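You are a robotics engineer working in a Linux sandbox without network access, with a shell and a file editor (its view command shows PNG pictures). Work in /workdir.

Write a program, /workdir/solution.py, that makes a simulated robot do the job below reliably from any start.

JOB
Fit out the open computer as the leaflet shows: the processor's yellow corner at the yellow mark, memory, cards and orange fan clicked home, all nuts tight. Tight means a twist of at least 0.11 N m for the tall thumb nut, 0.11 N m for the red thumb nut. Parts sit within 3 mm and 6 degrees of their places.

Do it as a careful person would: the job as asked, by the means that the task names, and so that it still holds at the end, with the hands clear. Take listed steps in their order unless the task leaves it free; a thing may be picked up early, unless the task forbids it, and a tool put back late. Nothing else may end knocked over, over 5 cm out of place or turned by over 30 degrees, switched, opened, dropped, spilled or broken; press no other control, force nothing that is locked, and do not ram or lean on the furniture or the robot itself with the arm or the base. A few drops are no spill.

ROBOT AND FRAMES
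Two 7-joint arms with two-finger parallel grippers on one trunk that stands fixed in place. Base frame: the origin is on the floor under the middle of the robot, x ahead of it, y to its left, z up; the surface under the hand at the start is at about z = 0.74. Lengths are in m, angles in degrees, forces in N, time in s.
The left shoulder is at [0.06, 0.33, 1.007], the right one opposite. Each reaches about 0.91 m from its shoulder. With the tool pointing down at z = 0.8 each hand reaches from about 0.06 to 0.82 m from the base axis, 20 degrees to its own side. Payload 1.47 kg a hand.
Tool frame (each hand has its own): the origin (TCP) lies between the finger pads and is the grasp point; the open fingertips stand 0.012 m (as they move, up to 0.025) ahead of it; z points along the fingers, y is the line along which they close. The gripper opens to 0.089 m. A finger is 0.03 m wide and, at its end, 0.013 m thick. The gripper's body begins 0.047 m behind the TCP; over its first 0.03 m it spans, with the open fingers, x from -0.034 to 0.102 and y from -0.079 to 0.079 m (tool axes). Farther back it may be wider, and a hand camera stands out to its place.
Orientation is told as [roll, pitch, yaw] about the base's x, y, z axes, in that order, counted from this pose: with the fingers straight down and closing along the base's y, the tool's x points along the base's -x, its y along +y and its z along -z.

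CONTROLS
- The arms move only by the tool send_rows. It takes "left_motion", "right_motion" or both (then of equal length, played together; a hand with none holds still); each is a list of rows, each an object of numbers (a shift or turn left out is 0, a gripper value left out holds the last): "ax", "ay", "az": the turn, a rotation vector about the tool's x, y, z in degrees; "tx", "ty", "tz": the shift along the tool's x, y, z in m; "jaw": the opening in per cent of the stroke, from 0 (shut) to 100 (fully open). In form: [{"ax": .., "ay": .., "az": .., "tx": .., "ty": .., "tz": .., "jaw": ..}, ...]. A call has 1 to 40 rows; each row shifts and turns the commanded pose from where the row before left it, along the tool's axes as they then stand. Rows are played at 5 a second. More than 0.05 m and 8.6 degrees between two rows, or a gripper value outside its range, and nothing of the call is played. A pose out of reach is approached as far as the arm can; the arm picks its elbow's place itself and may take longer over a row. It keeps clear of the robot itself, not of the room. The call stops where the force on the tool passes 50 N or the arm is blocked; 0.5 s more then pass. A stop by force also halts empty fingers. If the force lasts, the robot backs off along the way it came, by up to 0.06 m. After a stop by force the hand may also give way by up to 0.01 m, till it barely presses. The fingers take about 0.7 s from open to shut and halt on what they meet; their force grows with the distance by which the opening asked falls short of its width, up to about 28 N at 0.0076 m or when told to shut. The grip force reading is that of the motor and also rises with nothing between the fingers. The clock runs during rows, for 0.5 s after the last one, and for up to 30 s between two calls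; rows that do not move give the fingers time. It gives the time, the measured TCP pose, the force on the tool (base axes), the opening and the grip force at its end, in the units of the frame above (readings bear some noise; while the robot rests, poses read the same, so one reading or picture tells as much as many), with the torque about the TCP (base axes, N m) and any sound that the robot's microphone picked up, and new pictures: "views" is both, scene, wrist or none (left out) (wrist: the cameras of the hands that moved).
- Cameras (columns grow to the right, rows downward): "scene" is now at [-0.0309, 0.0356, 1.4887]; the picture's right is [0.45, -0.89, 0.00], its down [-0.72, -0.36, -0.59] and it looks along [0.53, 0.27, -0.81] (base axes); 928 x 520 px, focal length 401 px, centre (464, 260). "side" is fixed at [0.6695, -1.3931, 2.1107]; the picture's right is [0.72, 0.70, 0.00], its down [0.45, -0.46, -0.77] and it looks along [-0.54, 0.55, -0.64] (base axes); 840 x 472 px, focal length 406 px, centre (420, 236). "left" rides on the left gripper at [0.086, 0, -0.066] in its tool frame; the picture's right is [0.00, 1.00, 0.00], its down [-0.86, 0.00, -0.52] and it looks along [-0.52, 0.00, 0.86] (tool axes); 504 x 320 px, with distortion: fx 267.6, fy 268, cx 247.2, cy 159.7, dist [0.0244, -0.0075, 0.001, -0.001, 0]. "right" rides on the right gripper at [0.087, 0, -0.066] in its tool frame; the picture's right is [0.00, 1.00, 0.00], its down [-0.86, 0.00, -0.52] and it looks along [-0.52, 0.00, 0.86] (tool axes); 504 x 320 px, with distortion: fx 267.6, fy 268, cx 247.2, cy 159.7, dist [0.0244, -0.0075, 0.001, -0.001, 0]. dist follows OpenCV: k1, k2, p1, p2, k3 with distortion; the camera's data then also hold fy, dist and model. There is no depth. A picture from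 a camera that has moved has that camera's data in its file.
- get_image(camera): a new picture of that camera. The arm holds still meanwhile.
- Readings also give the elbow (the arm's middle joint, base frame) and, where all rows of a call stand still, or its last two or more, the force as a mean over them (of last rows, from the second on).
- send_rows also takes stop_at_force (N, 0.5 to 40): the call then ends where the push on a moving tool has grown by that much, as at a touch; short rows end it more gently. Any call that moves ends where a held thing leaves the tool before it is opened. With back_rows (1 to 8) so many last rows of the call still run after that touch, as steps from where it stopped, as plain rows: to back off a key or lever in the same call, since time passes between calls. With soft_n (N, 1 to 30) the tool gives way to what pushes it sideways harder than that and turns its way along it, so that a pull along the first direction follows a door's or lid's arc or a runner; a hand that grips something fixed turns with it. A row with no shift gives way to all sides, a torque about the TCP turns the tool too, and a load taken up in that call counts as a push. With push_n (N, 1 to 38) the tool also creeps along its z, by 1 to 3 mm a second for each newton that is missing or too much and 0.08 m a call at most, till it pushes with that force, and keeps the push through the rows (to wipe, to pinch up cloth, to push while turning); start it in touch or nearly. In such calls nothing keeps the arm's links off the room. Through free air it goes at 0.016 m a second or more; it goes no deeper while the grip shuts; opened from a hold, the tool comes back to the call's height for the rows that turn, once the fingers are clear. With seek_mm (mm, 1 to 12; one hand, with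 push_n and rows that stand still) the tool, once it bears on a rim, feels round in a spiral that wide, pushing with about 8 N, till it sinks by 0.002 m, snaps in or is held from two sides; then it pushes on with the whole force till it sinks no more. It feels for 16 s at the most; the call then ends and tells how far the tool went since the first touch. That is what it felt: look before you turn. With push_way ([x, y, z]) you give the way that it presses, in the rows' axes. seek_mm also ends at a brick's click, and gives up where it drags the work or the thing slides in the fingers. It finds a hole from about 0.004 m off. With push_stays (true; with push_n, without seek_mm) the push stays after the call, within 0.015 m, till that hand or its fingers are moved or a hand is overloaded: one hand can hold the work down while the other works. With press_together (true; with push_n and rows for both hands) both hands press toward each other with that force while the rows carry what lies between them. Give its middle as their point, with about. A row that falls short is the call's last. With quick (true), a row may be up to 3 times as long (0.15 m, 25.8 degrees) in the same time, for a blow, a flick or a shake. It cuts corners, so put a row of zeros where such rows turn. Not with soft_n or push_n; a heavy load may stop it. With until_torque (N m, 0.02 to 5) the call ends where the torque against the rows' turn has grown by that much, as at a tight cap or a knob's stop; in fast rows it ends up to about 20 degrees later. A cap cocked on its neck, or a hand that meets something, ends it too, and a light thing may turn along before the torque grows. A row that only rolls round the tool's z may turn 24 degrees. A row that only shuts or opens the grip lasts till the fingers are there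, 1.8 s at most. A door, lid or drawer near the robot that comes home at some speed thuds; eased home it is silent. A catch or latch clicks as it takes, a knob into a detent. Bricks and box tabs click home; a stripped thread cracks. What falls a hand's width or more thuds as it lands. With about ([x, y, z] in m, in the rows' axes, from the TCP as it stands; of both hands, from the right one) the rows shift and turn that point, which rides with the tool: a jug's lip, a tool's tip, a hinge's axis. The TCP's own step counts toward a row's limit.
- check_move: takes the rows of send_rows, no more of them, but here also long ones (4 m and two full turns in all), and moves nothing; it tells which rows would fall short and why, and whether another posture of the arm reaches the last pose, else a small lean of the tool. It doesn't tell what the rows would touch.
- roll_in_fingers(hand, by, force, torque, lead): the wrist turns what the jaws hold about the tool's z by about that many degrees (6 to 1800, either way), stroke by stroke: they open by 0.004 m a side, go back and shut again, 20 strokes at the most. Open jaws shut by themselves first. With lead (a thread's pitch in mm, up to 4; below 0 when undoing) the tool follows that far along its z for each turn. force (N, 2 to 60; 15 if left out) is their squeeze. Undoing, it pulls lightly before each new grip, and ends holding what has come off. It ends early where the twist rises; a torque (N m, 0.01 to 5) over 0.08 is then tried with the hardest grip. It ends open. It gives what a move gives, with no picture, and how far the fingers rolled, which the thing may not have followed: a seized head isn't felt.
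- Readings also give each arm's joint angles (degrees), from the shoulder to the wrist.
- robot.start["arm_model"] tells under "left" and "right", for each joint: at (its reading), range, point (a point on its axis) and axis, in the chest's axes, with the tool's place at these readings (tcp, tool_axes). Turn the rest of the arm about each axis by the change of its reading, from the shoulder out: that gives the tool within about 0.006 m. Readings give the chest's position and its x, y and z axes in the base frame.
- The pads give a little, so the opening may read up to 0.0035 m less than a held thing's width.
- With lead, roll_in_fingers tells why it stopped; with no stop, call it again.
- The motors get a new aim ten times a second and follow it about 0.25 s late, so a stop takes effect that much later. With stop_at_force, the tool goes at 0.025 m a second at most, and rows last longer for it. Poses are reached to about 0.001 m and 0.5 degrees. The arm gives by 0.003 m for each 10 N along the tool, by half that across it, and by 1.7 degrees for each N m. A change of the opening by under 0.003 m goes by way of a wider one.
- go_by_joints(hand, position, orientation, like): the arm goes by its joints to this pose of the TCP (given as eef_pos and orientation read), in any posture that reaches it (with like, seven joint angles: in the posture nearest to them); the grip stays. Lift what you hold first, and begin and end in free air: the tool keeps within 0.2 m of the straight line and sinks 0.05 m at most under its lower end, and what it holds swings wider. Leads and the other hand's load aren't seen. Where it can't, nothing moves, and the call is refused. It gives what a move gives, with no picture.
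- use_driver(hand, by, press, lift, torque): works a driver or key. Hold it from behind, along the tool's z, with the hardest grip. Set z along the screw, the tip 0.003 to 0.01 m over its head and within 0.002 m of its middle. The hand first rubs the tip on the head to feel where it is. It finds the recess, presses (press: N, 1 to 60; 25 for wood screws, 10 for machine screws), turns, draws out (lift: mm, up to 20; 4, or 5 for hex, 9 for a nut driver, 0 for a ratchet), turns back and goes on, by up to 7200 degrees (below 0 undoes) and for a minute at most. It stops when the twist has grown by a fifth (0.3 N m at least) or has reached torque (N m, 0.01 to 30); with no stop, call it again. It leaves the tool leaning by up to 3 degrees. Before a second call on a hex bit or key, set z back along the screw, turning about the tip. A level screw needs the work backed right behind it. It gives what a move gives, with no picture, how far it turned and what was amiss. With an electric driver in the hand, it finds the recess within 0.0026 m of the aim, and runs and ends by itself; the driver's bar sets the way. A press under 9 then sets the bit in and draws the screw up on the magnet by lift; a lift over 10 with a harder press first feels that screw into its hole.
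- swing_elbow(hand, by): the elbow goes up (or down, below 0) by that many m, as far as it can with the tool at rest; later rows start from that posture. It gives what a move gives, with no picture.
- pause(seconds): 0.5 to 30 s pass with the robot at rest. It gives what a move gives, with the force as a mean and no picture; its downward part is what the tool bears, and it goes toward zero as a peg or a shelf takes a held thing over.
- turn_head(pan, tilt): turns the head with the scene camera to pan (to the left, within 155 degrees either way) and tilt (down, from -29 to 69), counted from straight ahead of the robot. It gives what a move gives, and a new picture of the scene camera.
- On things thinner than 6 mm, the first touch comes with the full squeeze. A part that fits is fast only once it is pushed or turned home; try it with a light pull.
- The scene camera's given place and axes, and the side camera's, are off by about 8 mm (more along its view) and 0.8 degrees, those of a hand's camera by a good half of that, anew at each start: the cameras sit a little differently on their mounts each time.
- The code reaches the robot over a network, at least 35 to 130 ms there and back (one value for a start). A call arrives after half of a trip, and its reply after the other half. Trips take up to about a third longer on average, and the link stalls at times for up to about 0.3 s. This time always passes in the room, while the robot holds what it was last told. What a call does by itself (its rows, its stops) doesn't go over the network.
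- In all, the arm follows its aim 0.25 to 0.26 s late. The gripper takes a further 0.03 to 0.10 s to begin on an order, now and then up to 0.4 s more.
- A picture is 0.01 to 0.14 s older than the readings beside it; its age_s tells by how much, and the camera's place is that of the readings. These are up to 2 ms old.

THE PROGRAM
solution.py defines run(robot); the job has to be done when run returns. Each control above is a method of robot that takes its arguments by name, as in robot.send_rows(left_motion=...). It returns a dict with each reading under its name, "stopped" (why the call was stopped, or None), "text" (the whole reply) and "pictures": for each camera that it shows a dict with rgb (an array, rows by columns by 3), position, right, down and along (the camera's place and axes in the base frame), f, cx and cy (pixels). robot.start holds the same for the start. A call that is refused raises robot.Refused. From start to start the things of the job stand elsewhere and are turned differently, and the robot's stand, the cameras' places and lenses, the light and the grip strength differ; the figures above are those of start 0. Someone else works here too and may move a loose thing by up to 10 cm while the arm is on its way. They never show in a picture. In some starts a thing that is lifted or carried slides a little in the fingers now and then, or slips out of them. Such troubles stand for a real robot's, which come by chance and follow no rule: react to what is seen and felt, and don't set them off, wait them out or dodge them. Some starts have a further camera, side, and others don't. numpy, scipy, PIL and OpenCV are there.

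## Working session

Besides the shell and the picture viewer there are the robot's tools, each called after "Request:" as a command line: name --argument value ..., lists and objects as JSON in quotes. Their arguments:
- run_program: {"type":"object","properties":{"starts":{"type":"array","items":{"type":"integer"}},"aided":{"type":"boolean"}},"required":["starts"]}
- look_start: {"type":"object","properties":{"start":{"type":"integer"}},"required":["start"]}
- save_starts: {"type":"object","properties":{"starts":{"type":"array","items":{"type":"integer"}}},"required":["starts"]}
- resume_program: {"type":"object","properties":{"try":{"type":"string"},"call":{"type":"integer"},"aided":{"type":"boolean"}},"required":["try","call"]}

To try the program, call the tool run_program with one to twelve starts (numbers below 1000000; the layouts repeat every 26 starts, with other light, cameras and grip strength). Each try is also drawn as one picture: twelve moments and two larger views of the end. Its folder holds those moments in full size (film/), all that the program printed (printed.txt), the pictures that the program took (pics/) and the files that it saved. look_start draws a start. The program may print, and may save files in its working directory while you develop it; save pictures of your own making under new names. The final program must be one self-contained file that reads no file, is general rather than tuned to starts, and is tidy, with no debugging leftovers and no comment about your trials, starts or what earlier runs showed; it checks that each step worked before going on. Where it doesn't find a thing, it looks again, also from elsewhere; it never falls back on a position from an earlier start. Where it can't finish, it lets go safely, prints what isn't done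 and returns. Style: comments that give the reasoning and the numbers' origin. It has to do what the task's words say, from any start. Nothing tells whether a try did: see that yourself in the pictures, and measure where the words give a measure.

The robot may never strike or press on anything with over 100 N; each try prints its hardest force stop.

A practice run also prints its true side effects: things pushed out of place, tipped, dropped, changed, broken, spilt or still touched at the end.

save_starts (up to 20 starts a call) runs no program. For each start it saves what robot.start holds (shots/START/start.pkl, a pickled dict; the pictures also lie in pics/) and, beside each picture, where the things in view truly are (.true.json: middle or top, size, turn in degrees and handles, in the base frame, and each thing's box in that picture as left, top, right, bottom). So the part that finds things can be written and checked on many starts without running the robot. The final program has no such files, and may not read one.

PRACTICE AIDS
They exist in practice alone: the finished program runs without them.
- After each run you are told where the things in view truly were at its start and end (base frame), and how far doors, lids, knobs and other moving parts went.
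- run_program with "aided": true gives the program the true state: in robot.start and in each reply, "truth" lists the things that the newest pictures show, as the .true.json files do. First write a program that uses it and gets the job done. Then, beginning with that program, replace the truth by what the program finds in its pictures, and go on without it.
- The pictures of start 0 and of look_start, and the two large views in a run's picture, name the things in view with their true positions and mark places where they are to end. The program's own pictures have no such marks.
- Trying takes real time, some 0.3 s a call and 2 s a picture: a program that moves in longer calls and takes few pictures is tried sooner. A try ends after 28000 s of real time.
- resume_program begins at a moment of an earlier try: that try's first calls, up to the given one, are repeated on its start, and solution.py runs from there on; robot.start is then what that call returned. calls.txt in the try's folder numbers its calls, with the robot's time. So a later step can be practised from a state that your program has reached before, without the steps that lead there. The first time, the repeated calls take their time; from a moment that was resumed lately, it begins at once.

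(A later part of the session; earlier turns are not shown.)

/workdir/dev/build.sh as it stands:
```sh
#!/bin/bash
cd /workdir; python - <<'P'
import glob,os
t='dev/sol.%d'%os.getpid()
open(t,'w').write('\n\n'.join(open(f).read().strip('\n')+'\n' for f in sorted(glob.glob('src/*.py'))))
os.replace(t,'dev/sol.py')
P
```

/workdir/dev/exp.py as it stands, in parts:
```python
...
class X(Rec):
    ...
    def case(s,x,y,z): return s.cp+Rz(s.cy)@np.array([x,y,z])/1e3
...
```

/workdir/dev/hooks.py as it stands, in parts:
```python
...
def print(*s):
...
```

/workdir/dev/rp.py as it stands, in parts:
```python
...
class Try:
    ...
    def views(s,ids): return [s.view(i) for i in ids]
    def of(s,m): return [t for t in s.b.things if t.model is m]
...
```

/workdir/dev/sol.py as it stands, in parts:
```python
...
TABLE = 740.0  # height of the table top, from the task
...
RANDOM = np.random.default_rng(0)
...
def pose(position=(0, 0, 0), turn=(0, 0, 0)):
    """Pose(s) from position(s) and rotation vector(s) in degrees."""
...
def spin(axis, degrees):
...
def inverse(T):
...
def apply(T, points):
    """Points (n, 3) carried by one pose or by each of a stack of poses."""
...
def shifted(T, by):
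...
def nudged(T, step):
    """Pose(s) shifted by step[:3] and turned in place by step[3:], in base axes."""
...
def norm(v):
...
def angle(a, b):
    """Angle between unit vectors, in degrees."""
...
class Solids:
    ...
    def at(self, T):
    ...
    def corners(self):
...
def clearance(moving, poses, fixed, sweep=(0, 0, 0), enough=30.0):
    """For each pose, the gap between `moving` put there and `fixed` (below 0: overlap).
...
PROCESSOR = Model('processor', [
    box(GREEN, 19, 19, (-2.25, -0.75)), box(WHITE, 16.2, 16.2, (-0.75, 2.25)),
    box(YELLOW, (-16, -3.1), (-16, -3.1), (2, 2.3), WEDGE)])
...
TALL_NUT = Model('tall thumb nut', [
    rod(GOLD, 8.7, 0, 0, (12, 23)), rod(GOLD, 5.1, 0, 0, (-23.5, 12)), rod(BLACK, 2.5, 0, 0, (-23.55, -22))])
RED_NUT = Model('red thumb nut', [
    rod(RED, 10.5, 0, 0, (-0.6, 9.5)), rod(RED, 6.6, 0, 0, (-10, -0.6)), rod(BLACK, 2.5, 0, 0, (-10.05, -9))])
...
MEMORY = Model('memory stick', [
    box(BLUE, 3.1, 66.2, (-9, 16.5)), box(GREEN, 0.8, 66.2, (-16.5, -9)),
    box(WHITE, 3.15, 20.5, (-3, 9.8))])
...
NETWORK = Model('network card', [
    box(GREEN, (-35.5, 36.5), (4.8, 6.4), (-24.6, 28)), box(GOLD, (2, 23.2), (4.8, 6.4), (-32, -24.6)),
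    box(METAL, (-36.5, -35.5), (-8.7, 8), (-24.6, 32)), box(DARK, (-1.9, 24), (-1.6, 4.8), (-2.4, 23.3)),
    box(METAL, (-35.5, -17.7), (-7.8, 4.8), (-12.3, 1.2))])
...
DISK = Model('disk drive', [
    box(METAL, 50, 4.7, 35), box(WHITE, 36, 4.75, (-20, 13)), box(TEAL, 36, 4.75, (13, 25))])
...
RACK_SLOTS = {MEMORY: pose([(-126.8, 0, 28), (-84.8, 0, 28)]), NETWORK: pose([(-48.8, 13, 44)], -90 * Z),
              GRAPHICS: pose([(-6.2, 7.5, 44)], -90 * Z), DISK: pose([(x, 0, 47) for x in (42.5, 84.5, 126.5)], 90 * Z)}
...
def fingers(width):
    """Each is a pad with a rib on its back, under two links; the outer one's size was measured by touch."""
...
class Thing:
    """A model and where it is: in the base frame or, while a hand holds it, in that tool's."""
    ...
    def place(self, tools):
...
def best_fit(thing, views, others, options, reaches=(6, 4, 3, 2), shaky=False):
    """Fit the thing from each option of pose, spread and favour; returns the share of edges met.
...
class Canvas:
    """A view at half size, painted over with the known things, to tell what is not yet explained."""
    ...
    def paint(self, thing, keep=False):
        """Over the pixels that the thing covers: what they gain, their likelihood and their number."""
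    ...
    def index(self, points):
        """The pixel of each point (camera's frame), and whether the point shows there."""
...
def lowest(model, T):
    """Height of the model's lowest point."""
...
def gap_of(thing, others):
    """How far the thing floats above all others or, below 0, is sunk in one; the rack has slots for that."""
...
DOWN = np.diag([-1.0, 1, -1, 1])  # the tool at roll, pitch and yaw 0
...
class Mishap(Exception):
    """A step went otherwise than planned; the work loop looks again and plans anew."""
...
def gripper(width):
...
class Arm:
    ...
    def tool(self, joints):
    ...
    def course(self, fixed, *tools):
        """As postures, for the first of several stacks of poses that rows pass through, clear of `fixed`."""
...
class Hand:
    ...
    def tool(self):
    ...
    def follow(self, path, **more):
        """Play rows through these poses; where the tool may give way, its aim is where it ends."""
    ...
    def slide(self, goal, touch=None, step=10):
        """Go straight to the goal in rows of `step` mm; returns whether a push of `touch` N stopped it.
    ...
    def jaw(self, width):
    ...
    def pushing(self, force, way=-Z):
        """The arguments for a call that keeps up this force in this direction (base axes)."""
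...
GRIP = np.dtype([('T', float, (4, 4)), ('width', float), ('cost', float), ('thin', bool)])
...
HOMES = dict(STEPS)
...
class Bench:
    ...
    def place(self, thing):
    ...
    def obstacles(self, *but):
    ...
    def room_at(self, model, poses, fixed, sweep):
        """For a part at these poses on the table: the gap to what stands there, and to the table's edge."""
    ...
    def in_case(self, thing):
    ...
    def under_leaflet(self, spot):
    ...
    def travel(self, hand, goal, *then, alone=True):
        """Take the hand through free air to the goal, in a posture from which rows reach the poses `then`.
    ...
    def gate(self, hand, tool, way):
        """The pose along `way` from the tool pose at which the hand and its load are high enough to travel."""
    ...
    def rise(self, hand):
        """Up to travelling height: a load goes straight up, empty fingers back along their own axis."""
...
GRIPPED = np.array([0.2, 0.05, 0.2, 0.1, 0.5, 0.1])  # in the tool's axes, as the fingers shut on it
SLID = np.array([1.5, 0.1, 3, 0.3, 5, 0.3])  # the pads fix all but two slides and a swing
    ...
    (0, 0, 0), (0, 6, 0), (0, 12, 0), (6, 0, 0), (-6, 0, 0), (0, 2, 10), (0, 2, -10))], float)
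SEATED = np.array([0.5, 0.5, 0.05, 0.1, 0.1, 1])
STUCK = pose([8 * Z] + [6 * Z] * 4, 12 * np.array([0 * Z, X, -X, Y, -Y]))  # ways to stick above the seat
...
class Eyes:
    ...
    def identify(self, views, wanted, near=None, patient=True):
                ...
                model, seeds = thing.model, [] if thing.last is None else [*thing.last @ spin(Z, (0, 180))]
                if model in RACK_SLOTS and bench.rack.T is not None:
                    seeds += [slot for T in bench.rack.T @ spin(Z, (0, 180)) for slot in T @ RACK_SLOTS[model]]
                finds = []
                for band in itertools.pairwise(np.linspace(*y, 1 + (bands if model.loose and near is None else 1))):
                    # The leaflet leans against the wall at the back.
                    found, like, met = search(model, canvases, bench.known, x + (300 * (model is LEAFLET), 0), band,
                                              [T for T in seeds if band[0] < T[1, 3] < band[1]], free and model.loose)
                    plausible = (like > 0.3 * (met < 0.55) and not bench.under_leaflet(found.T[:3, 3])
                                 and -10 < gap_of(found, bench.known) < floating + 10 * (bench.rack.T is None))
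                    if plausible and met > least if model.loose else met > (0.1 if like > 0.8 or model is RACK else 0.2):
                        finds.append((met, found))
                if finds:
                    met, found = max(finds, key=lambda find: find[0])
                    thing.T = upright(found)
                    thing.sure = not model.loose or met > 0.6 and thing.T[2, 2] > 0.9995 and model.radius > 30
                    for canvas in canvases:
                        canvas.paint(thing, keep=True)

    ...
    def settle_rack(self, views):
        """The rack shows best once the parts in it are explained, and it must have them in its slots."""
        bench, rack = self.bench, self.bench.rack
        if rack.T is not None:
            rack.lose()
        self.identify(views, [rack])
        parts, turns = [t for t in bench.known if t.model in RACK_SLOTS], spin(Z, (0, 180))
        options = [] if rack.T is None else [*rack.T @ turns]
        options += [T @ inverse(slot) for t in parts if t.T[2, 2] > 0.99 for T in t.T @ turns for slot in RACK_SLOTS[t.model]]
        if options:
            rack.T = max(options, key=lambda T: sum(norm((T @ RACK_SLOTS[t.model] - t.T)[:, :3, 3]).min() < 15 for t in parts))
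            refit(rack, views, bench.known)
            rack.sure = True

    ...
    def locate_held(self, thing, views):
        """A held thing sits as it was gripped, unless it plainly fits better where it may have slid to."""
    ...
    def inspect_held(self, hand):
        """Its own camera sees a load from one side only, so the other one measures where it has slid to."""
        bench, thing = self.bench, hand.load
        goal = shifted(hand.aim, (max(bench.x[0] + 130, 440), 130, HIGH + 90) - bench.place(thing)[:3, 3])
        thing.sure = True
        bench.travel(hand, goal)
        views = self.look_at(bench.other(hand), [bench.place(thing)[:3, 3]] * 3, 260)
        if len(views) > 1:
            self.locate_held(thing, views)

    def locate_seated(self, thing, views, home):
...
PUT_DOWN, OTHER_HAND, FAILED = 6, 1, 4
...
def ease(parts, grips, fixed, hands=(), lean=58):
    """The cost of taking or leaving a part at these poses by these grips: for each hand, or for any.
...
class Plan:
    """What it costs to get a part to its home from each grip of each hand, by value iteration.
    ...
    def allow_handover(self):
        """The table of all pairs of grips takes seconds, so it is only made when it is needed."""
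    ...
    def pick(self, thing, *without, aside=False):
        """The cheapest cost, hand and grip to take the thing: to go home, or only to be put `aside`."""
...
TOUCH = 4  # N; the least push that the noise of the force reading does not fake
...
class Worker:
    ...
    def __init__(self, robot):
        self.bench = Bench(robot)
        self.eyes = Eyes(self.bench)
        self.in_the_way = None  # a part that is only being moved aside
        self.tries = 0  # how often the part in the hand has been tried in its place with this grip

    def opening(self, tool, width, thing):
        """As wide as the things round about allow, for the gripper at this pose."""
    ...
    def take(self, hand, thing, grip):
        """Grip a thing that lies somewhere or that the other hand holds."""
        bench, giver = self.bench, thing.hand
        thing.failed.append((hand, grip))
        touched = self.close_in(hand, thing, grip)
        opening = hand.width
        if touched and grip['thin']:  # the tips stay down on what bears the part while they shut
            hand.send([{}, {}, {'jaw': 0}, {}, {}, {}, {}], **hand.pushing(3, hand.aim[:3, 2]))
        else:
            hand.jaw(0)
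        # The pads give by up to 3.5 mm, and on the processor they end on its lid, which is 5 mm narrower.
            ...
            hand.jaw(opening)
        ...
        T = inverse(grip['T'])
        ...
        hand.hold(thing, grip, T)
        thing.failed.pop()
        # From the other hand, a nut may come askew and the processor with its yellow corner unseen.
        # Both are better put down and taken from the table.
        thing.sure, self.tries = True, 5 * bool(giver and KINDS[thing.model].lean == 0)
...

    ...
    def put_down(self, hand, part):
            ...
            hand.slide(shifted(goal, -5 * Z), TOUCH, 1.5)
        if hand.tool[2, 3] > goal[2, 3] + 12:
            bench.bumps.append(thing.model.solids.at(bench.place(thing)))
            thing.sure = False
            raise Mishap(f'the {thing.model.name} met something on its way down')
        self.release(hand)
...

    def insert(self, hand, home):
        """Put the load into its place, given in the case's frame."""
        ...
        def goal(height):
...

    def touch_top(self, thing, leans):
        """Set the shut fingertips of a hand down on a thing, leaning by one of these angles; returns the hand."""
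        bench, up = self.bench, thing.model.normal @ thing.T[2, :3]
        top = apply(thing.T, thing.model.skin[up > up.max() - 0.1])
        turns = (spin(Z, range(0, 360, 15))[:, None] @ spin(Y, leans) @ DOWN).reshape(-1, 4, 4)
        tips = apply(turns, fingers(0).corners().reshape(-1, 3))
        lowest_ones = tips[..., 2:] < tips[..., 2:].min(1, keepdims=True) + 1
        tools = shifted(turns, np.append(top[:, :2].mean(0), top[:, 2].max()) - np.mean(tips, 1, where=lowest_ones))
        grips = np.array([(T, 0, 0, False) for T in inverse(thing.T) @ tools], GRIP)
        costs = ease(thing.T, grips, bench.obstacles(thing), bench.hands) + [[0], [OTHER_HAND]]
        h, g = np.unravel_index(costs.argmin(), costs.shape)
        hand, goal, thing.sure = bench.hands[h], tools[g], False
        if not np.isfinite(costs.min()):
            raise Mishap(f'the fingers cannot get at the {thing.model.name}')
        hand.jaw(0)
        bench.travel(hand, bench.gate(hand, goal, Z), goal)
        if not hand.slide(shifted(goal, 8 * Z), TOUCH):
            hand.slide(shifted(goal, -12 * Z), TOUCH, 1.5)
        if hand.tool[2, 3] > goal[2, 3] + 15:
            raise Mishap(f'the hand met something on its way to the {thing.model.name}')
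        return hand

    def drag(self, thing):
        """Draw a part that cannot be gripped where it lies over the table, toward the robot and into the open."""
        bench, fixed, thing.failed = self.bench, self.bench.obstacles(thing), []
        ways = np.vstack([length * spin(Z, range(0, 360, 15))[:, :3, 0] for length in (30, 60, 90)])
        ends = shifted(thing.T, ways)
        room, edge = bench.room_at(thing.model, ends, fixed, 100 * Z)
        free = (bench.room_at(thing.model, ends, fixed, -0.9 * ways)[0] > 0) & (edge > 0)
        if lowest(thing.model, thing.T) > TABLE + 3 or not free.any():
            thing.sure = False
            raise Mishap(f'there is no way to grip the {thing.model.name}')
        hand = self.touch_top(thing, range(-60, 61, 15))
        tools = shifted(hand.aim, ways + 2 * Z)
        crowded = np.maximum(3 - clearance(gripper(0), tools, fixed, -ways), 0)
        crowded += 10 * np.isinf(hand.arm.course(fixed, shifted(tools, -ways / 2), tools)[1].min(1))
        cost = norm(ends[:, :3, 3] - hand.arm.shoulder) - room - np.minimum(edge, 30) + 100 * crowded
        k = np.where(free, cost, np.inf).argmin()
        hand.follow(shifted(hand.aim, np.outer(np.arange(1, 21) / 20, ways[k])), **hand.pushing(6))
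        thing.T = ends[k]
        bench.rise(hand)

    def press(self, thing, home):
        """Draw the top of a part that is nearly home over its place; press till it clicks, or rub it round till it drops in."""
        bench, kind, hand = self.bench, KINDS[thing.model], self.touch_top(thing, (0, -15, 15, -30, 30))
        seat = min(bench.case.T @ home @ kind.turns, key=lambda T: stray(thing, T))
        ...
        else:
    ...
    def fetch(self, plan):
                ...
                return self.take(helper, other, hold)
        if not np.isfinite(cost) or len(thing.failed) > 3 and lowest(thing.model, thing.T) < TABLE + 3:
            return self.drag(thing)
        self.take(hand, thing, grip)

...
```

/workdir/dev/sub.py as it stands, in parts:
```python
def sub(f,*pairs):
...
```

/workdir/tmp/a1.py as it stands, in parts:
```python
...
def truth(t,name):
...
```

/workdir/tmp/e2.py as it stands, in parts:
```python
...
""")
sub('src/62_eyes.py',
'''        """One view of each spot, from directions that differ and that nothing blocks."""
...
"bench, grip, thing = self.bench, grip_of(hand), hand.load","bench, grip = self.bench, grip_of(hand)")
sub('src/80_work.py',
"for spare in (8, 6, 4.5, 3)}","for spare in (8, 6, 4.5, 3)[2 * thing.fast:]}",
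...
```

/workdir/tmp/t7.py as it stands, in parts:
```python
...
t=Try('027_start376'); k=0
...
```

```bash
cd /workdir; cat > tmp/e.py <<'E'
import sys; sys.path.insert(0,'dev')
from sub import sub
sub('src/62_eyes.py',
'''SEATED = np.array''','''FAR_SLIDES = np.array([(x, 0, z, 0, swing, 0) for x in range(-24, 25, 8) for z in range(-8, 41, 8) for swing in range(-72, 73, 12)])
SEATED = np.array''',
'''                    plausible = (like > 0.3 * (met < 0.55) and not bench.under_leaflet(found.T[:3, 3])
                                 and -10 < gap_of(found, bench.known) < floating + 10 * (bench.rack.T is None))
''','''                    deepest = -20 if met > 0.7 and like > 0.5 else -10  # the models have no holes or notches
                    plausible = (like > 0.3 * (met < 0.55) and not bench.under_leaflet(found.T[:3, 3])
                                 and deepest < gap_of(found, bench.known) < floating + 10 * (bench.rack.T is None))
''',
'''        parts, turns = [t for t in bench.known if t.model in RACK_SLOTS], spin(Z, (0, 180))
        options = [] if rack.T is None else [*rack.T @ turns]
        options += [T @ inverse(slot) for t in parts if t.T[2, 2] > 0.99 for T in t.T @ turns for slot in RACK_SLOTS[t.model]]
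        if options:
            rack.T = max(options, key=lambda T: sum(norm((T @ RACK_SLOTS[t.model] - t.T)[:, :3, 3]).min() < 15 for t in parts))
''','''        parts = [t for t in bench.lying if t.model in RACK_SLOTS and t.T[2, 2] > 0.99 and not bench.in_case(t)]
        turns = spin(Z, (0, 180))
        options = [] if rack.T is None else [(T, 1.5) for T in rack.T @ turns]  # being seen outweighs one part
        options += [(T @ inverse(slot), 0) for t in parts for T in t.T @ turns for slot in RACK_SLOTS[t.model]]
        if options:
            rack.T = max(options, key=lambda option: option[1] + sum(
                norm((option[0] @ RACK_SLOTS[t.model] - t.T)[:, :3, 3]).min() < 15 for t in parts))[0]
''',
'''        if len(views) > 1:
            self.locate_held(thing, views)
''','''        if len(views) < 2:
            return
        self.locate_held(thing, views)
        first, canvases = thing.T, [Canvas(view, [t for t in bench.known if t is not thing]) for view in views]

        def gain(T):
            thing.T = T
            return sum(canvas.paint(thing)[0] for canvas in canvases)

        far = [(T, SLID, 1) for T in sorted(nudged(first, FAR_SLIDES), key=gain)[-4:]]  # beyond the edges' reach
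        if best_fit(thing, views, bench.known, [(first, GRIPPED, 1.3)] + far, (12, 8, 5, 3, 2), shaky=True) < 0.25:
            thing.T = first
''')
s=open('src/80_work.py').read()
a=s.index('    def touch_top('); b=s.index('    def press(')
s=s[:a]+'''    def touch_top(self, thing, leans):
        """Set the shut fingertips of a hand down on a thing, turned by one of the `leans`; returns the hand."""
        bench, up = self.bench, thing.model.normal @ thing.T[2, :3]
        top = apply(thing.T, thing.model.skin[up > up.max() - 0.1])
        off = norm((top - top.mean(0))[:, :2])
        middle = np.append(top[:, :2].mean(0), top[off < off.min() + 16, 2].max())  # a pad is 32 mm wide
        turns = (spin(Z, range(0, 360, 15))[:, None] @ pose(turn=leans) @ DOWN).reshape(-1, 4, 4)
        tips = apply(turns, fingers(0).corners().reshape(-1, 3))
        lowest_ones = tips[..., 2:] < tips[..., 2:].min(1, keepdims=True) + 1
        tools = shifted(turns, middle - np.mean(tips, 1, where=lowest_ones))
        grips = np.array([(T, 0, 0, False) for T in inverse(thing.T) @ tools], GRIP)
        costs = ease(thing.T, grips, bench.obstacles(thing), bench.hands) + [[0], [OTHER_HAND]]
        h, g = np.unravel_index(costs.argmin(), costs.shape)
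        hand, goal, thing.sure = bench.hands[h], tools[g], False
        if not np.isfinite(costs.min()):
            raise Mishap(f'the fingers cannot get at the {thing.model.name}')
        hand.jaw(0)
        bench.travel(hand, bench.gate(hand, goal, Z), goal)
        if not hand.slide(shifted(goal, 8 * Z), TOUCH):
            hand.slide(shifted(goal, -12 * Z), TOUCH, 1.5)
        if hand.tool[2, 3] > goal[2, 3] + 15:
            raise Mishap(f'the hand met something on its way to the {thing.model.name}')
        return hand

    def drag(self, thing, plan):
        """Draw a part that cannot be gripped where it lies to where it can, or else toward the robot and into the open."""
        bench, model, fixed, thing.failed = self.bench, thing.model, self.bench.obstacles(thing), []
        hand = self.touch_top(thing, np.vstack([np.outer(range(-60, 61, 15), Y), np.outer((-40, -20, 20, 40), X)]))
        ways = np.vstack([length * spin(Z, range(0, 360, 15))[:, :3, 0] for length in (12, 30, 60, 100, 160, 230)])
        ends, tools = shifted(thing.T, ways), shifted(hand.aim, ways + 2 * Z)
        room, edge = bench.room_at(model, ends, fixed, 100 * Z)
        # Neither the part nor the gripper is to get deeper into anything than it seems to be now.
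        walls, blocked = fixed[fixed.corners()[..., 2].max(1) > lowest(model, thing.T) + 2], 0
        for solids, poses, others in ((model.solids, ends, walls), (gripper(0), tools, fixed)):
            now = clearance(solids, shifted(poses[0], -ways[0]), others)[0]
            blocked += np.maximum(min(now, 2) - 1 - clearance(solids, poses, others, -ways), 0)
        blocked += 50 * (np.isinf(hand.arm.course(fixed, shifted(tools, -ways / 2), tools)[1].min(1)) | (edge < min(edge[0], 15)))
        cost = 15 * blocked + (norm(ends[:, :3, 3] - hand.arm.shoulder) - np.maximum(room, 0) + 1.3 * norm(ways)) / 25
        cost += 3 * RANDOM.random(len(cost))  # so that a second try differs from the first
        k = min(np.argsort(cost)[:50], key=lambda k: cost[k] + min(plan.pick(Thing(model, ends[k]), thing)[0], 70 - norm(ways[k]) / 25))
        shares = np.linspace(0, 1, 12 + int(norm(ways[k]) / 9))[1:]
        hand.follow(shifted(hand.aim, np.outer(shares, ways[k])), soft_n=10, **hand.pushing(6))
        thing.T = ends[k]
        bench.rise(hand)

'''+s[b:]
open('src/80_work.py','w').write(s)
sub('src/80_work.py',
"self.touch_top(thing, (0, -15, 15, -30, 30))","self.touch_top(thing, np.outer((0, -15, 15, -30, 30), Y))",
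'''        if not np.isfinite(cost) or len(thing.failed) > 3 and lowest(thing.model, thing.T) < TABLE + 3:
            return self.drag(thing)
''','''        if not np.isfinite(cost) or len(thing.failed) > (2 if lowest(thing.model, thing.T) < TABLE + 3 else 4):
            return self.drag(thing, plan)
''',
'''        if hand.tool[2, 3] > goal[2, 3] + 12:
            bench.bumps.append(thing.model.solids.at(bench.place(thing)))
            thing.sure = False
''','''        # If that happens in two places, it is the load that hangs lower than it seems.
        if hand.tool[2, 3] > goal[2, 3] + 12 and not self.bumped:
            bench.bumps.append(thing.model.solids.at(bench.place(thing)))
            thing.sure, self.bumped = False, True
''',
'''        self.tries = 0  # how often the part in the hand has been tried in its place with this grip
''','''        self.tries = 0  # how often the part in the hand has been tried in its place with this grip
        self.bumped = False  # whether it has met something as it was being put down
''',
'''        thing.failed.pop()
''','''        thing.failed.pop()
        self.bumped = False
''')
E
python3 tmp/e.py; dev/build.sh; grep -n "drag\|touch_top" dev/*.py | grep -v "^dev/sol.py" | cut -c1-200; grep -n "^def clearance" -A32 src/10_geometry.py; cat dev/fake.py | head -80
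```

```text
dev/hooks.py:95:_wrap(Worker, 'drag', lambda *a: _act('drag'))
148:def clearance(moving, poses, fixed, sweep=(0, 0, 0), enough=30.0):
149-    """For each pose, the gap between `moving` put there and `fixed` (below 0: overlap).
150-
151-    All solids count as boxes, and `moving` is smeared along its `sweep` vector (base axes).
152-    The gap is the widest along the 15 separating axes, and is told up to `enough`.
153-    """
154-    poses = poses.reshape(-1, 4, 4)
155-    out = np.full(len(poses), float(enough))
156-    sweep = np.broadcast_to(np.asarray(sweep, float) / 2, (len(poses), 3))
157-    T = poses[:, None] @ moving.T
158-    centre = T[..., :3, 3] + sweep[:, None]
159-    extent = np.einsum('pmij,mj->pmi', np.abs(T[..., :3, :3]), moving.half) + np.abs(sweep[:, None])
160-    other = np.einsum('fij,fj->fi', np.abs(fixed.T[:, :3, :3]), fixed.half) + enough
161-    near = np.ones(centre.shape[:2] + (len(fixed),), bool)
162-    for i in range(3):
163-        near &= np.abs(centre[..., i, None] - fixed.T[:, i, 3]) < extent[..., i, None] + other[:, i]
164-    pairs = np.argwhere(near)
165-    for first in range(0, len(pairs), 20000):  # in pieces, to bound the memory
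166-        p, m, f = pairs[first:first + 20000].T
167-        into = np.swapaxes(fixed.T[f, :3, :3], 1, 2)
168-        R = (into @ T[p, m, :3, :3]).transpose(1, 2, 0)
169-        c = np.einsum('nij,nj->in', into, centre[p, m] - fixed.T[f, :3, 3])
170-        s = np.einsum('nij,nj->in', into, sweep[p])
171-        a, b, A = fixed.half[f].T, moving.half[m].T, np.abs(R)
172-        gap = np.maximum((np.abs(c) - np.abs(s) - a - (A * b).sum(1)).max(0),
173-                         (np.abs((R * c[:, None]).sum(0)) - np.abs((R * s[:, None]).sum(0))
174-                          - b - (A * a[:, None]).sum(0)).max(0))
175-        for i, j in itertools.product(range(3), repeat=2):
176-            u, v, x, y = (i + 1) % 3, (i + 2) % 3, (j + 1) % 3, (j + 2) % 3
177-            wide = (np.abs(c[v] * R[u, j] - c[u] * R[v, j]) - np.abs(s[v] * R[u, j] - s[u] * R[v, j])
178-                    - a[u] * A[v, j] - a[v] * A[u, j] - b[x] * A[i, y] - b[y] * A[i, x])
179-            length = np.hypot(R[u, j], R[v, j])
180-            gap = np.maximum(gap, np.where(length > 0.05, wide / np.maximum(length, 0.05), -1e6))
"""kinematic dry run of the worker on saved worlds (no vision)"""
import sys; sys.path.insert(0,'/workdir/dev')
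from off import *
import traceback
START=pickle.load(open('/workdir/shots/0/start.pkl','rb')); START['arm_model']=pickle.load(open('/workdir/dev/arm0.pkl','rb'))
class Fake:
    class Refused(Exception): pass
    start=START
    def __init__(s): s.t=0; s.grip=0; s.cmd={}; s.q={}; s.w={}; s.gos=0; s.floor=None
    def reply(s,h,text=''):
        T=s.cmd[h]
        return {h+'_eef_pos':T[:3,3]/1000,h+'_orientation':Rotation.from_matrix((T@DOWN)[:3,:3]).as_euler('xyz',degrees=True),h+'_width':s.w.get(h,89)/1000,h+'_joint angles':s.q[h],'stopped':None,'text':text}
    def go_by_joints(s,hand,position,orientation,like):
        s.t+=np.abs(np.array(like)-s.hands[hand].joints).max()/55+1; s.gos+=1
        s.cmd[hand]=tool_pose(np.array(position)*1e3,orientation); s.q[hand]=np.array(like); return s.reply(hand)
    def send_rows(s,left_motion=None,right_motion=None,**kw):
        h='left' if left_motion else 'right'; H=s.hands[h]; T=s.cmd.get(h,H.tool); s.q.setdefault(h,H.joints); rows=left_motion or right_motion
        assert len(rows)<=40
        stop=None
        for r in rows:
            t=np.array([r.get(k,0) for k in('tx','ty','tz')])*1e3; a=np.array([r.get(k,0) for k in('ax','ay','az')])
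            assert norm(t)<50 and norm(a)<8.6,(t,a)
            T=T@pose(t,a); s.t+=max(0.2,norm(t)/25*('stop_at_force' in kw))
            if 'stop_at_force' in kw and s.floor is not None and (low:=fingers(H.width).at(T).corners()[...,2].min()-s.floor)<0: T=shifted(T,-low*Z); stop='touch'; break
            if 'jaw' in r: s.w[h]=r['jaw']*.89 or s.grip; s.t+=0.5
        s.t+=0.7; s.cmd[h]=T; q,st=H.arm.postures(T[None]); k=np.abs(q[0]-s.q[h])[:,:6].sum(1).argmin()
        if H.arm.excess(T)[0]>4 or (np.abs(q[0,k]-s.q[h]).max()>100 and 'push_n' not in kw): print('   !! rows',h,s.q[h].round(),q[0,k].round(),H.arm.excess(T)[0].round())
        s.q[h]=q[0,k]; return s.reply(h,'snap' if kw.get('push_n',0)>10 else '')|{'stopped':stop}
    def roll_in_fingers(s,hand,**kw): s.t+=56; return s.reply(hand,'rose to the torque')
def world(st):
    d=pickle.load(open(f'/workdir/tmp/w{st}.pkl','rb')); c=d['table']
    return np.array([c.min(0),c.max(0)]).T[:2],[(MODELS[w[0]],w[1]) for w in d['W']]
def dry(st,only=None,verbose=False):
    r=Fake(); w=Worker(r); b=w.bench; r.hands={h.name:h for h in b.hands}; e=w.eyes; out=[]
    def survey():
        table,W=world(st); b.set_table(table)
        for m,T in W:
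            t=next((t for t in b.things if t.model is m and t.T is None),None)
            if t and T is not None: t.T=T; freedom(t); t.T=upright(t); t.sure=True
    def look(h): r.t+=1.5
    def inspect(t):
        if t.T is None: raise Mishap('missing')
        e.look_round([t.T[:3,3]],230); t.sure=True
    def seated(t,v,home): t.T=min(b.case.T@home@KINDS[t.model].turns,key=lambda T:stray(t,T)); return 1
    def nut(t,v,home): t.T=b.case.T@home; t.seat=home
    e.inspect_held=lambda h:setattr(h.load,"sure",True); e.inspect_seated=lambda t,home:setattr(t,'sure',True); e.locate_seated=seated; e.locate_nut=nut
    w.start_nut=lambda *a:None; e.survey=survey; e.look=look; e.locate=lambda *a:None; e.inspect=inspect
    def wrap(name,f):
        g=getattr(w,name)
        def h(*a):
            out.append(f(*a))
            if verbose: print(out[-1],round(time.process_time()-t0,1))
            return g(*a)
        setattr(w,name,h)
    tilt=lambda T:f'{angle(T[:3,2],-Z):.0f}'.replace('0','',1) if angle(T[:3,2],-Z)<0.5 else f'{angle(T[:3,2],-Z):.0f}'
    def tk(h,t,g): r.grip=g['width']; r.floor=max(TABLE,lowest(t.model,t.T)) if g['thin'] and not t.hand else None; return ('>' if t.hand else ' '+t.model.name.split()[0][:4]+':')+h.name[0].upper()+tilt(b.place(t)@g['T'])
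    wrap('take',tk); wrap('put_down',lambda h,p:(setattr(r,'floor',None) or 'v')+tilt(p@inverse(h.load.T))); wrap('insert',lambda h,p:(setattr(r,'floor',None) or 'i')+tilt(b.case.T@p@inverse(h.load.T)))
    sol.MISHAPS=3; sol.print=lambda s:out.append('['+s.split(': ')[-1][:40]+']') if 'in place' not in s and s.split(': ')[-1][:40] not in ''.join(out) else None
    t0=time.process_time()
    fp=w.fit_part
    def fit_part(m,home):
        n=len(out)
        try: return fp(m,home)
        except Mishap as e:
            out[n+7:]=[f' FAIL({m.name}) ']
            for h in b.hands:
                if h.load: h.let_go()
            t=next(t for t in b.things if t.model is m and t.seat is None); t.seat=home; b.carry_seated(); return t
    w.fit_part=fit_part
    try:
        survey()
        for k in only or range(len(STEPS)): w.do(k)
    except Mishap as m: out.append(f'FAIL {m}')
    except Exception: out.append(' EXC '+' | '.join(traceback.format_exc().strip().split('\n')[-4:]))
    print(st,f'cpu {time.process_time()-t0:.0f} t {r.t:.0f} go {r.gos}',''.join(out)[:700],flush=True)
    return w
if __name__=='__main__':
    for st in sys.argv[1:]: dry(int(st))
```

```bash
cd /workdir; cat > tmp/a4.py <<'E'
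import sys; sys.path.insert(0,'tmp')
from a1 import *
cases=(('034_start474',2110,DISK),('034_start481',1580,DISK),('034_start487',1900,DISK),('034_start474',595,TALL_NUT),('034_start490',640,TALL_NUT),('034_start481',760,TALL_NUT),('034_start474',705,MEMORY),('034_start481',870,MEMORY),('034_start482',2800,RED_NUT),('031_start371',300,PROCESSOR))
for run,tm,m in cases[int(sys.argv[1])::2]:
    t=at(run,tm); ns=[n for n in t.of(m) if n.T is not None and n.seat is None]; n=min(ns,key=lambda n:norm((n.T-t.b.case.T)[:3,3]))
    p=Plan(t.b,m,HOMES[m]); p.allow_handover() if m is not DISK else None
    for k in range(2):
        T0=n.T; t0=time.process_time(); t.r.floor=apply(n.T,m.corners)[:,2].max()-1
        try: t.w.drag(n,p)
        except Mishap as e: print(run,m.name,e); break
        c=p.pick(n)[0]
        print(run,m.name,'from',T0[:3,3].round(),'by',(n.T-T0)[:2,3].round(),'pick',round(c,1),'cpu',round(time.process_time()-t0,1))
        if c<40: break
E
python3 tmp/a4.py 0 > tmp/o0.txt 2>&1 & python3 tmp/a4.py 1 > tmp/o1.txt 2>&1; wait; cat tmp/o0.txt tmp/o1.txt | cut -c1-200
```

```text
034_start474 disk drive from [660. 246. 745.] by [-3. 12.] pick inf cpu 0.8
034_start474 disk drive from [657. 258. 745.] by [  0. -30.] pick inf cpu 1.0
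034_start487 disk drive from [594. 288. 745.] by [8. 8.] pick inf cpu 1.0
034_start487 disk drive from [603. 296. 745.] by [-12.   0.] pick inf cpu 1.0
034_start490 tall thumb nut from [534. 280. 755.] by [-12.   3.] pick 37.2 cpu 25.1
034_start474 memory stick the fingers cannot get at the memory stick
034_start482 red thumb nut the fingers cannot get at the red thumb nut
034_start481 disk drive from [605. 235. 745.] by [-3. 12.] pick inf cpu 1.0
034_start481 disk drive from [602. 246. 745.] by [  0. -30.] pick inf cpu 1.1
034_start474 tall thumb nut from [610. 167. 767.] by [  8. -29.] pick 41.1 cpu 16.8
034_start474 tall thumb nut from [618. 138. 767.] by [  0. -12.] pick 32.1 cpu 16.2
034_start481 tall thumb nut the fingers cannot get at the tall thumb nut
034_start481 memory stick from [432. 362. 778.] by [-100.    0.] pick 25.1 cpu 4.2
031_start371 processor from [ 847. -128.  742.] by [-12.   0.] pick 26.9 cpu 1.6
```

```bash
cd /workdir; cat > tmp/e.py <<'E'
import sys; sys.path.insert(0,'dev')
from sub import sub
sub('src/80_work.py',
'''        grips = np.array([(T, 0, 0, False) for T in inverse(thing.T) @ tools], GRIP)
''','''        tools = np.vstack([tools, *(tools[np.abs(tools[:, 2, 0]) < 0.01] @ pose(aside * X) for aside in (-11, 11))])
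        grips = np.array([(T, 0, 0, False) for T in inverse(thing.T) @ tools], GRIP)
''',
'''        ways = np.vstack([length * spin(Z, range(0, 360, 15))[:, :3, 0] for length in (12, 30, 60, 100, 160, 230)])
''','''        headings = (bench.case.T @ spin(Z, range(0, 360, 15)))[:, :3, 0]  # among them, those along the case's sides
        ways = np.vstack([length * headings for length in (12, 30, 60, 100, 160, 230, 300)])
''',
'''        # Neither the part nor the gripper is to get deeper into anything than it seems to be now.
''','''        # Neither the part nor the gripper is to get deeper into anything than it is now, unless it only grazes it.
''',
'''min(now, 2) - 1 - clearance''','''min(now, 2) - 1 - norm(ways) / 60 - clearance''',
'''        cost = 15 * blocked + (norm(ends[:, :3, 3] - hand.arm.shoulder) - np.maximum(room, 0) + 1.3 * norm(ways)) / 25
        cost += 3 * RANDOM.random(len(cost))  # so that a second try differs from the first
        k = min(np.argsort(cost)[:50], key=lambda k: cost[k] + min(plan.pick(Thing(model, ends[k]), thing)[0], 70 - norm(ways[k]) / 25))
''','''        cost = 10 * blocked + (norm(ends[:, :3, 3] - hand.arm.shoulder) - np.maximum(room, 0) + norm(ways) / 2) / 25
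        cost += 60 / norm(ways) + 3 * RANDOM.random(len(cost))  # so that a second try differs from the first
        k = min(np.argsort(cost)[:35], key=lambda k: cost[k] + min(plan.pick(Thing(model, ends[k]), thing)[0], 80))
''',
'''12 + int(norm(ways[k]) / 9))''','''12 + int(norm(ways[k]) / 11))''')
E
python3 tmp/e.py; dev/build.sh; python3 tmp/a4.py 0 > tmp/o0.txt 2>&1 & python3 tmp/a4.py 1 > tmp/o1.txt 2>&1; 
cat > tmp/a5.py <<'E'
import sys; sys.path.insert(0,'tmp')
from a1 import *
t=at('034_start480',825,'i0'); n=t.of(NETWORK)[0]; h=n.hand
V=t.views([t.last-2,t.last-1,t.last]); t.b.travel=lambda *a,**k:None; t.eyes.look_at=lambda *a:V
t0=time.process_time(); t.eyes.inspect_held(h); T=n.place(V[0].tools); print(T[:3,3].round(1),angle(T[:3,2],Z),truth(t,'netw'),time.process_time()-t0)
E
python3 tmp/a5.py; wait; cat tmp/o0.txt tmp/o1.txt | cut -c1-200
```

```text
[478.1 125.3 924.7] 28.909392529426313 [(array([477., 125., 923.]), -95.0, 28, [0.877, 0.968])] 7.697239956
034_start474 disk drive from [660. 246. 745.] by [-8. 29.] pick inf cpu 1.6
034_start474 disk drive from [653. 275. 745.] by [ 0. 30.] pick inf cpu 1.7
034_start487 disk drive from [594. 288. 745.] by [  7. -29.] pick inf cpu 1.6
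034_start487 disk drive from [602. 259. 745.] by [ -8. -29.] pick inf cpu 1.8
034_start490 tall thumb nut from [534. 280. 755.] by [-12.   3.] pick 37.3 cpu 22.7
034_start474 memory stick from [449. 388. 769.] by [-30.   0.] pick inf cpu 5.6
034_start474 memory stick from [419. 388. 769.] by [30. -0.] pick inf cpu 5.7
034_start482 red thumb nut from [621. 120. 750.] by [  0. -60.] pick 20.2 cpu 17.9
034_start481 disk drive from [605. 235. 745.] by [-8. 29.] pick inf cpu 1.9
034_start481 disk drive from [598. 264. 745.] by [ 0. 30.] pick inf cpu 1.8
034_start474 tall thumb nut from [610. 167. 767.] by [  8. -29.] pick 40.6 cpu 17.4
034_start474 tall thumb nut from [618. 138. 767.] by [ -0. -12.] pick 32.2 cpu 16.8
034_start481 tall thumb nut from [559.  65. 747.] by [ -0. -60.] pick 12.1 cpu 17.6
034_start481 memory stick from [432. 362. 778.] by [-100.    1.] pick 25.1 cpu 3.2
031_start371 processor from [ 847. -128.  742.] by [-11.   5.] pick 27.3 cpu 1.6
```

```bash
cd /workdir; cat > tmp/a6.py <<'E'
import sys; sys.path.insert(0,'tmp')
from a1 import *
for run,tm in (('034_start474',2110),('034_start487',1900)):
    t=at(run,tm); n=min((n for n in t.of(DISK) if n.T is not None and n.seat is None),key=lambda n:n.T[2,3]); b=t.b
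    t.r.floor=749; hand=t.w.touch_top(n, np.vstack([np.outer(range(-60, 61, 15), Y), np.outer((-40, -20, 20, 40), X)]))
    print(hand.name,hand.aim[:3].round(2).tolist(), b.leaflet.T[:3,3].round())
    others=[(o.model.name[:6],o.model.solids.at(o.T)) for o in b.known if o is not n and not o.hand and o.model.name!='table']
    p=Plan(b,DISK,HOMES[DISK])
    for L in (0,100,160,230,300):
      for s in (1,-1):
        way=s*L*b.case.T[:3,0]; e=shifted(n.T,way); T=shifted(hand.aim,way+2*Z)
        print(way.round(),sorted((round(clearance(DISK.solids,e,s,-way)[0]),nm) for nm,s in others)[:3],sorted((round(clearance(gripper(0),T,s,-way)[0]),nm) for nm,s in others)[:2],hand.arm.course(b.obstacles(n),shifted(T,-way/2)[None],T[None])[1].min(1), p.pick(Thing(DISK,e),n)[0])
E
python3 tmp/a6.py | cut -c1-220
```

```text
left [[-0.97, -0.26, 0.0, 660.58], [-0.26, 0.97, 0.0, 245.87], [0.0, 0.0, -1.0, 773.21]] [692. 334. 740.]
[-0. -0. -0.] [(-4, 'leafle'), (2, 'case'), (25, 'tall t')] [(14, 'leafle'), (21, 'case')] [0.] inf
[-0. -0. -0.] [(-4, 'leafle'), (2, 'case'), (25, 'tall t')] [(14, 'leafle'), (21, 'case')] [0.] inf
[  -0. -100.   -0.] [(-4, 'leafle'), (-4, 'peg bo'), (2, 'case')] [(4, 'tall t'), (5, 'case')] [0.] inf
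[  0. 100.   0.] [(-4, 'leafle'), (2, 'case'), (25, 'tall t')] [(8, 'case'), (14, 'leafle')] [0.25] inf
[  -1. -160.   -0.] [(-10, 'peg bo'), (-4, 'leafle'), (2, 'case')] [(-12, 'tall t'), (1, 'case')] [0.] inf
[  1. 160.   0.] [(-4, 'leafle'), (-3, 'rack'), (2, 'case')] [(-10, 'case'), (14, 'leafle')] [0.25] inf
[  -1. -230.   -0.] [(-10, 'peg bo'), (-4, 'leafle'), (2, 'case')] [(-30, 'tall t'), (-9, 'case')] [0.] inf
[  1. 230.   0.] [(-10, 'rack'), (-4, 'leafle'), (2, 'case')] [(-10, 'case'), (-7, 'rack')] [inf] inf
[  -1. -300.   -0.] [(-10, 'peg bo'), (-4, 'leafle'), (1, 'red th')] [(-31, 'tall t'), (-9, 'case')] [0.36] inf
[  1. 300.   0.] [(-10, 'rack'), (-4, 'leafle'), (2, 'case')] [(-15, 'rack'), (-10, 'case')] [inf] inf
left [[-0.97, -0.26, 0.0, 595.18], [-0.26, 0.97, 0.0, 287.33], [0.0, 0.0, -1.0, 773.21]] [643. 335. 740.]
[-0. -0. -0.] [(6, 'case'), (13, 'leafle'), (30, 'case f')] [(23, 'case'), (30, 'case f')] [0.] inf
[-0. -0. -0.] [(6, 'case'), (13, 'leafle'), (30, 'case f')] [(23, 'case'), (30, 'case f')] [0.] inf
[  -1. -100.   -0.] [(6, 'case'), (13, 'leafle'), (30, 'case f')] [(9, 'case'), (25, 'disk d')] [0.] inf
[  1. 100.   0.] [(6, 'case'), (12, 'leafle'), (30, 'case f')] [(-6, 'case'), (30, 'case f')] [0.25] inf
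[  -2. -160.   -0.] [(-9, 'peg bo'), (6, 'case'), (13, 'leafle')] [(7, 'case'), (23, 'peg bo')] [0.] inf
[  2. 160.   0.] [(-9, 'rack'), (6, 'case'), (12, 'leafle')] [(-6, 'case'), (21, 'rack')] [inf] inf
[  -3. -230.   -0.] [(-9, 'peg bo'), (6, 'case'), (13, 'leafle')] [(-1, 'case'), (1, 'peg bo')] [0.] inf
[  3. 230.   0.] [(-10, 'rack'), (6, 'case'), (11, 'leafle')] [(-14, 'rack'), (-6, 'case')] [inf] inf
[  -3. -300.   -0.] [(-9, 'peg bo'), (0, 'red th'), (6, 'case')] [(-5, 'case'), (1, 'peg bo')] [0.] inf
[  3. 300.   0.] [(-10, 'rack'), (6, 'case'), (11, 'leafle')] [(-15, 'rack'), (-6, 'case')] [inf] inf
```

```bash
cd /workdir; for d in runs/033_start*; do grep -a -B1 "slipped out" $d/log.txt | grep -av "slipped\|^--" | cut -c1-135 | sed -E 's/ +/ /g'; done | head -40
```

```text
 244.6 c 157 #103 . go l -> [503.4 537.6 896.2] [ 0.2 -0.1 -44.1] F [ 2. -4. 1.6] w0.0 dt1.4 STOP stopped (left hand): th
1259.5 c 249 #464 . go l -> [545.7 270.7 927. ] [ 0.4 0.6 -88.2] F [-0.2 -1. -0.8] w0.1 dt1.8 STOP stopped (left hand): th
 932.9 c 204 #295 . se l 12 [ 0. 0. -112.7] stop_at_force=16 -> [439.9 554.5 836. ] [ 0. 0. -91.2] F [-0.7 0.4 -0.3]
1020.1 c 213 #341 . se l 12 [ 29.2 0.1 -108.8] stop_at_force=16 -> [480.3 587.3 834. ] [ 0. 15. 88.7] F [-0.3 -0.5 0.6] w0
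 939.2 c 227 #306 . se l 12 [ 0. 0.1 -111.8] stop_at_force=16 -> [501.8 611.3 906. ] [ 0.2 0. 94.4] F [0.3 0.2 0.3] w0.0 
1454.7 c 289 #567 . se r 11 [-26.9 0. 100.5] stop_at_force=4 -> [645.5 15.9 805. ] [ 0.1 15.1 -74.9] F [ 0.6 0.5 -0.2] w0.
 248.3 c 157 #98 . se l 13 [ -0.2 -0.2 -124.1] stop_at_force=16 -> [367.8 -64.2 855.6] [-0.2 -0.2 0.7] F [-0.1 0.5 -0.1] w0
 301.0 c 163 #124 . se l 13 [ -0.9 0.4 -124.2] stop_at_force=16 -> [365.7 -62.1 804. ] [ 0.1 -0.3 -89.7] F [-0.7 -0.2 0.5]
1089.9 c 229 #334 . go l -> [566.6 -2.6 898.5] [-0.1 -0.5 33. ] F [1.9 2. 0.4] w0.0 dt2.4 STOP heard: thud | stops so far: 1
1228.9 c 248 #403 . se l 12 [ -29. -0.2 -108.3] stop_at_force=16 -> [447.5 510.6 847.9] [ 0. -15.1 91.3] F [ 0.2 -0.6 0.1]
 621.5 c 194 #221 . se l 12 [ 0. -0. -114.3] stop_at_force=16 -> [614.5 119.9 879.2] [ 0.2 0.1 -56.1] F [0.7 0.5 0.8] w0
 817.7 c 241 #300 . se l 13 [ -0. -0. -122.3] stop_at_force=16 -> [542.5 82.6 861.8] [ 0.3 -0.1 65.1] F [-0.7 0.7 1. ] w0
1212.3 c 260 #395 . se l 12 [ 0.1 0. -113.1] stop_at_force=16 -> [387.6 537.5 834.5] [ 0. 0.1 89.5] F [ 0. -0.3 1. ] w0
1293.9 c 272 #438 . se l 12 [ 29.3 -0. -109.3] stop_at_force=16 -> [389.5 570.5 832.5] [ 0.1 15.2 89.4] F [-0.5 0.1 1.6] w0
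 212.7 c 166 #91 . se r 17 [ 0. 0. 25.] stop_at_force=4 -> [567.9 -30.9 771.5] [ 0.1 -0.1 179.9] F [-0.1 0.2 -0.4] w0.0 dt3.
1024.3 c 254 #345 . go l -> [572.2 130. 904.7] [ 0.1 0.4 -174. ] F [1.4 2.6 0.4] w0.0 dt2.8 STOP heard: thud | stopped (
1155.2 c 270 #416 . se l 16 [ 4.5 0. 16.9] stop_at_force=4 -> [503.3 231. 814.3] [ 0.3 -15.1 177.9] F [-0.4 -0.2 0.7] w0.0 d
 254.7 c 171 #103 . se l 9 [ 0.6 0.5 85.2] stop_at_force=4 -> [417.6 409.4 807.1] [ 0. -0.1 179.9] F [-0.1 0.3 0.7] w0.0 dt
1369.1 c 289 #493 . go l -> [475.7 263. 890. ] [ -0.3 -0.1 179.7] F [0.5 0.4 0. ] w0.0 dt2.5 STOP stopped (left hand): the h
1703.6 c 333 #603 . se l 13 [ 0. 0. -123.7] stop_at_force=16 -> [587. 21.2 820.8] [ 0.1 0. -110.9] F [ 0.1 -0.1 0
```

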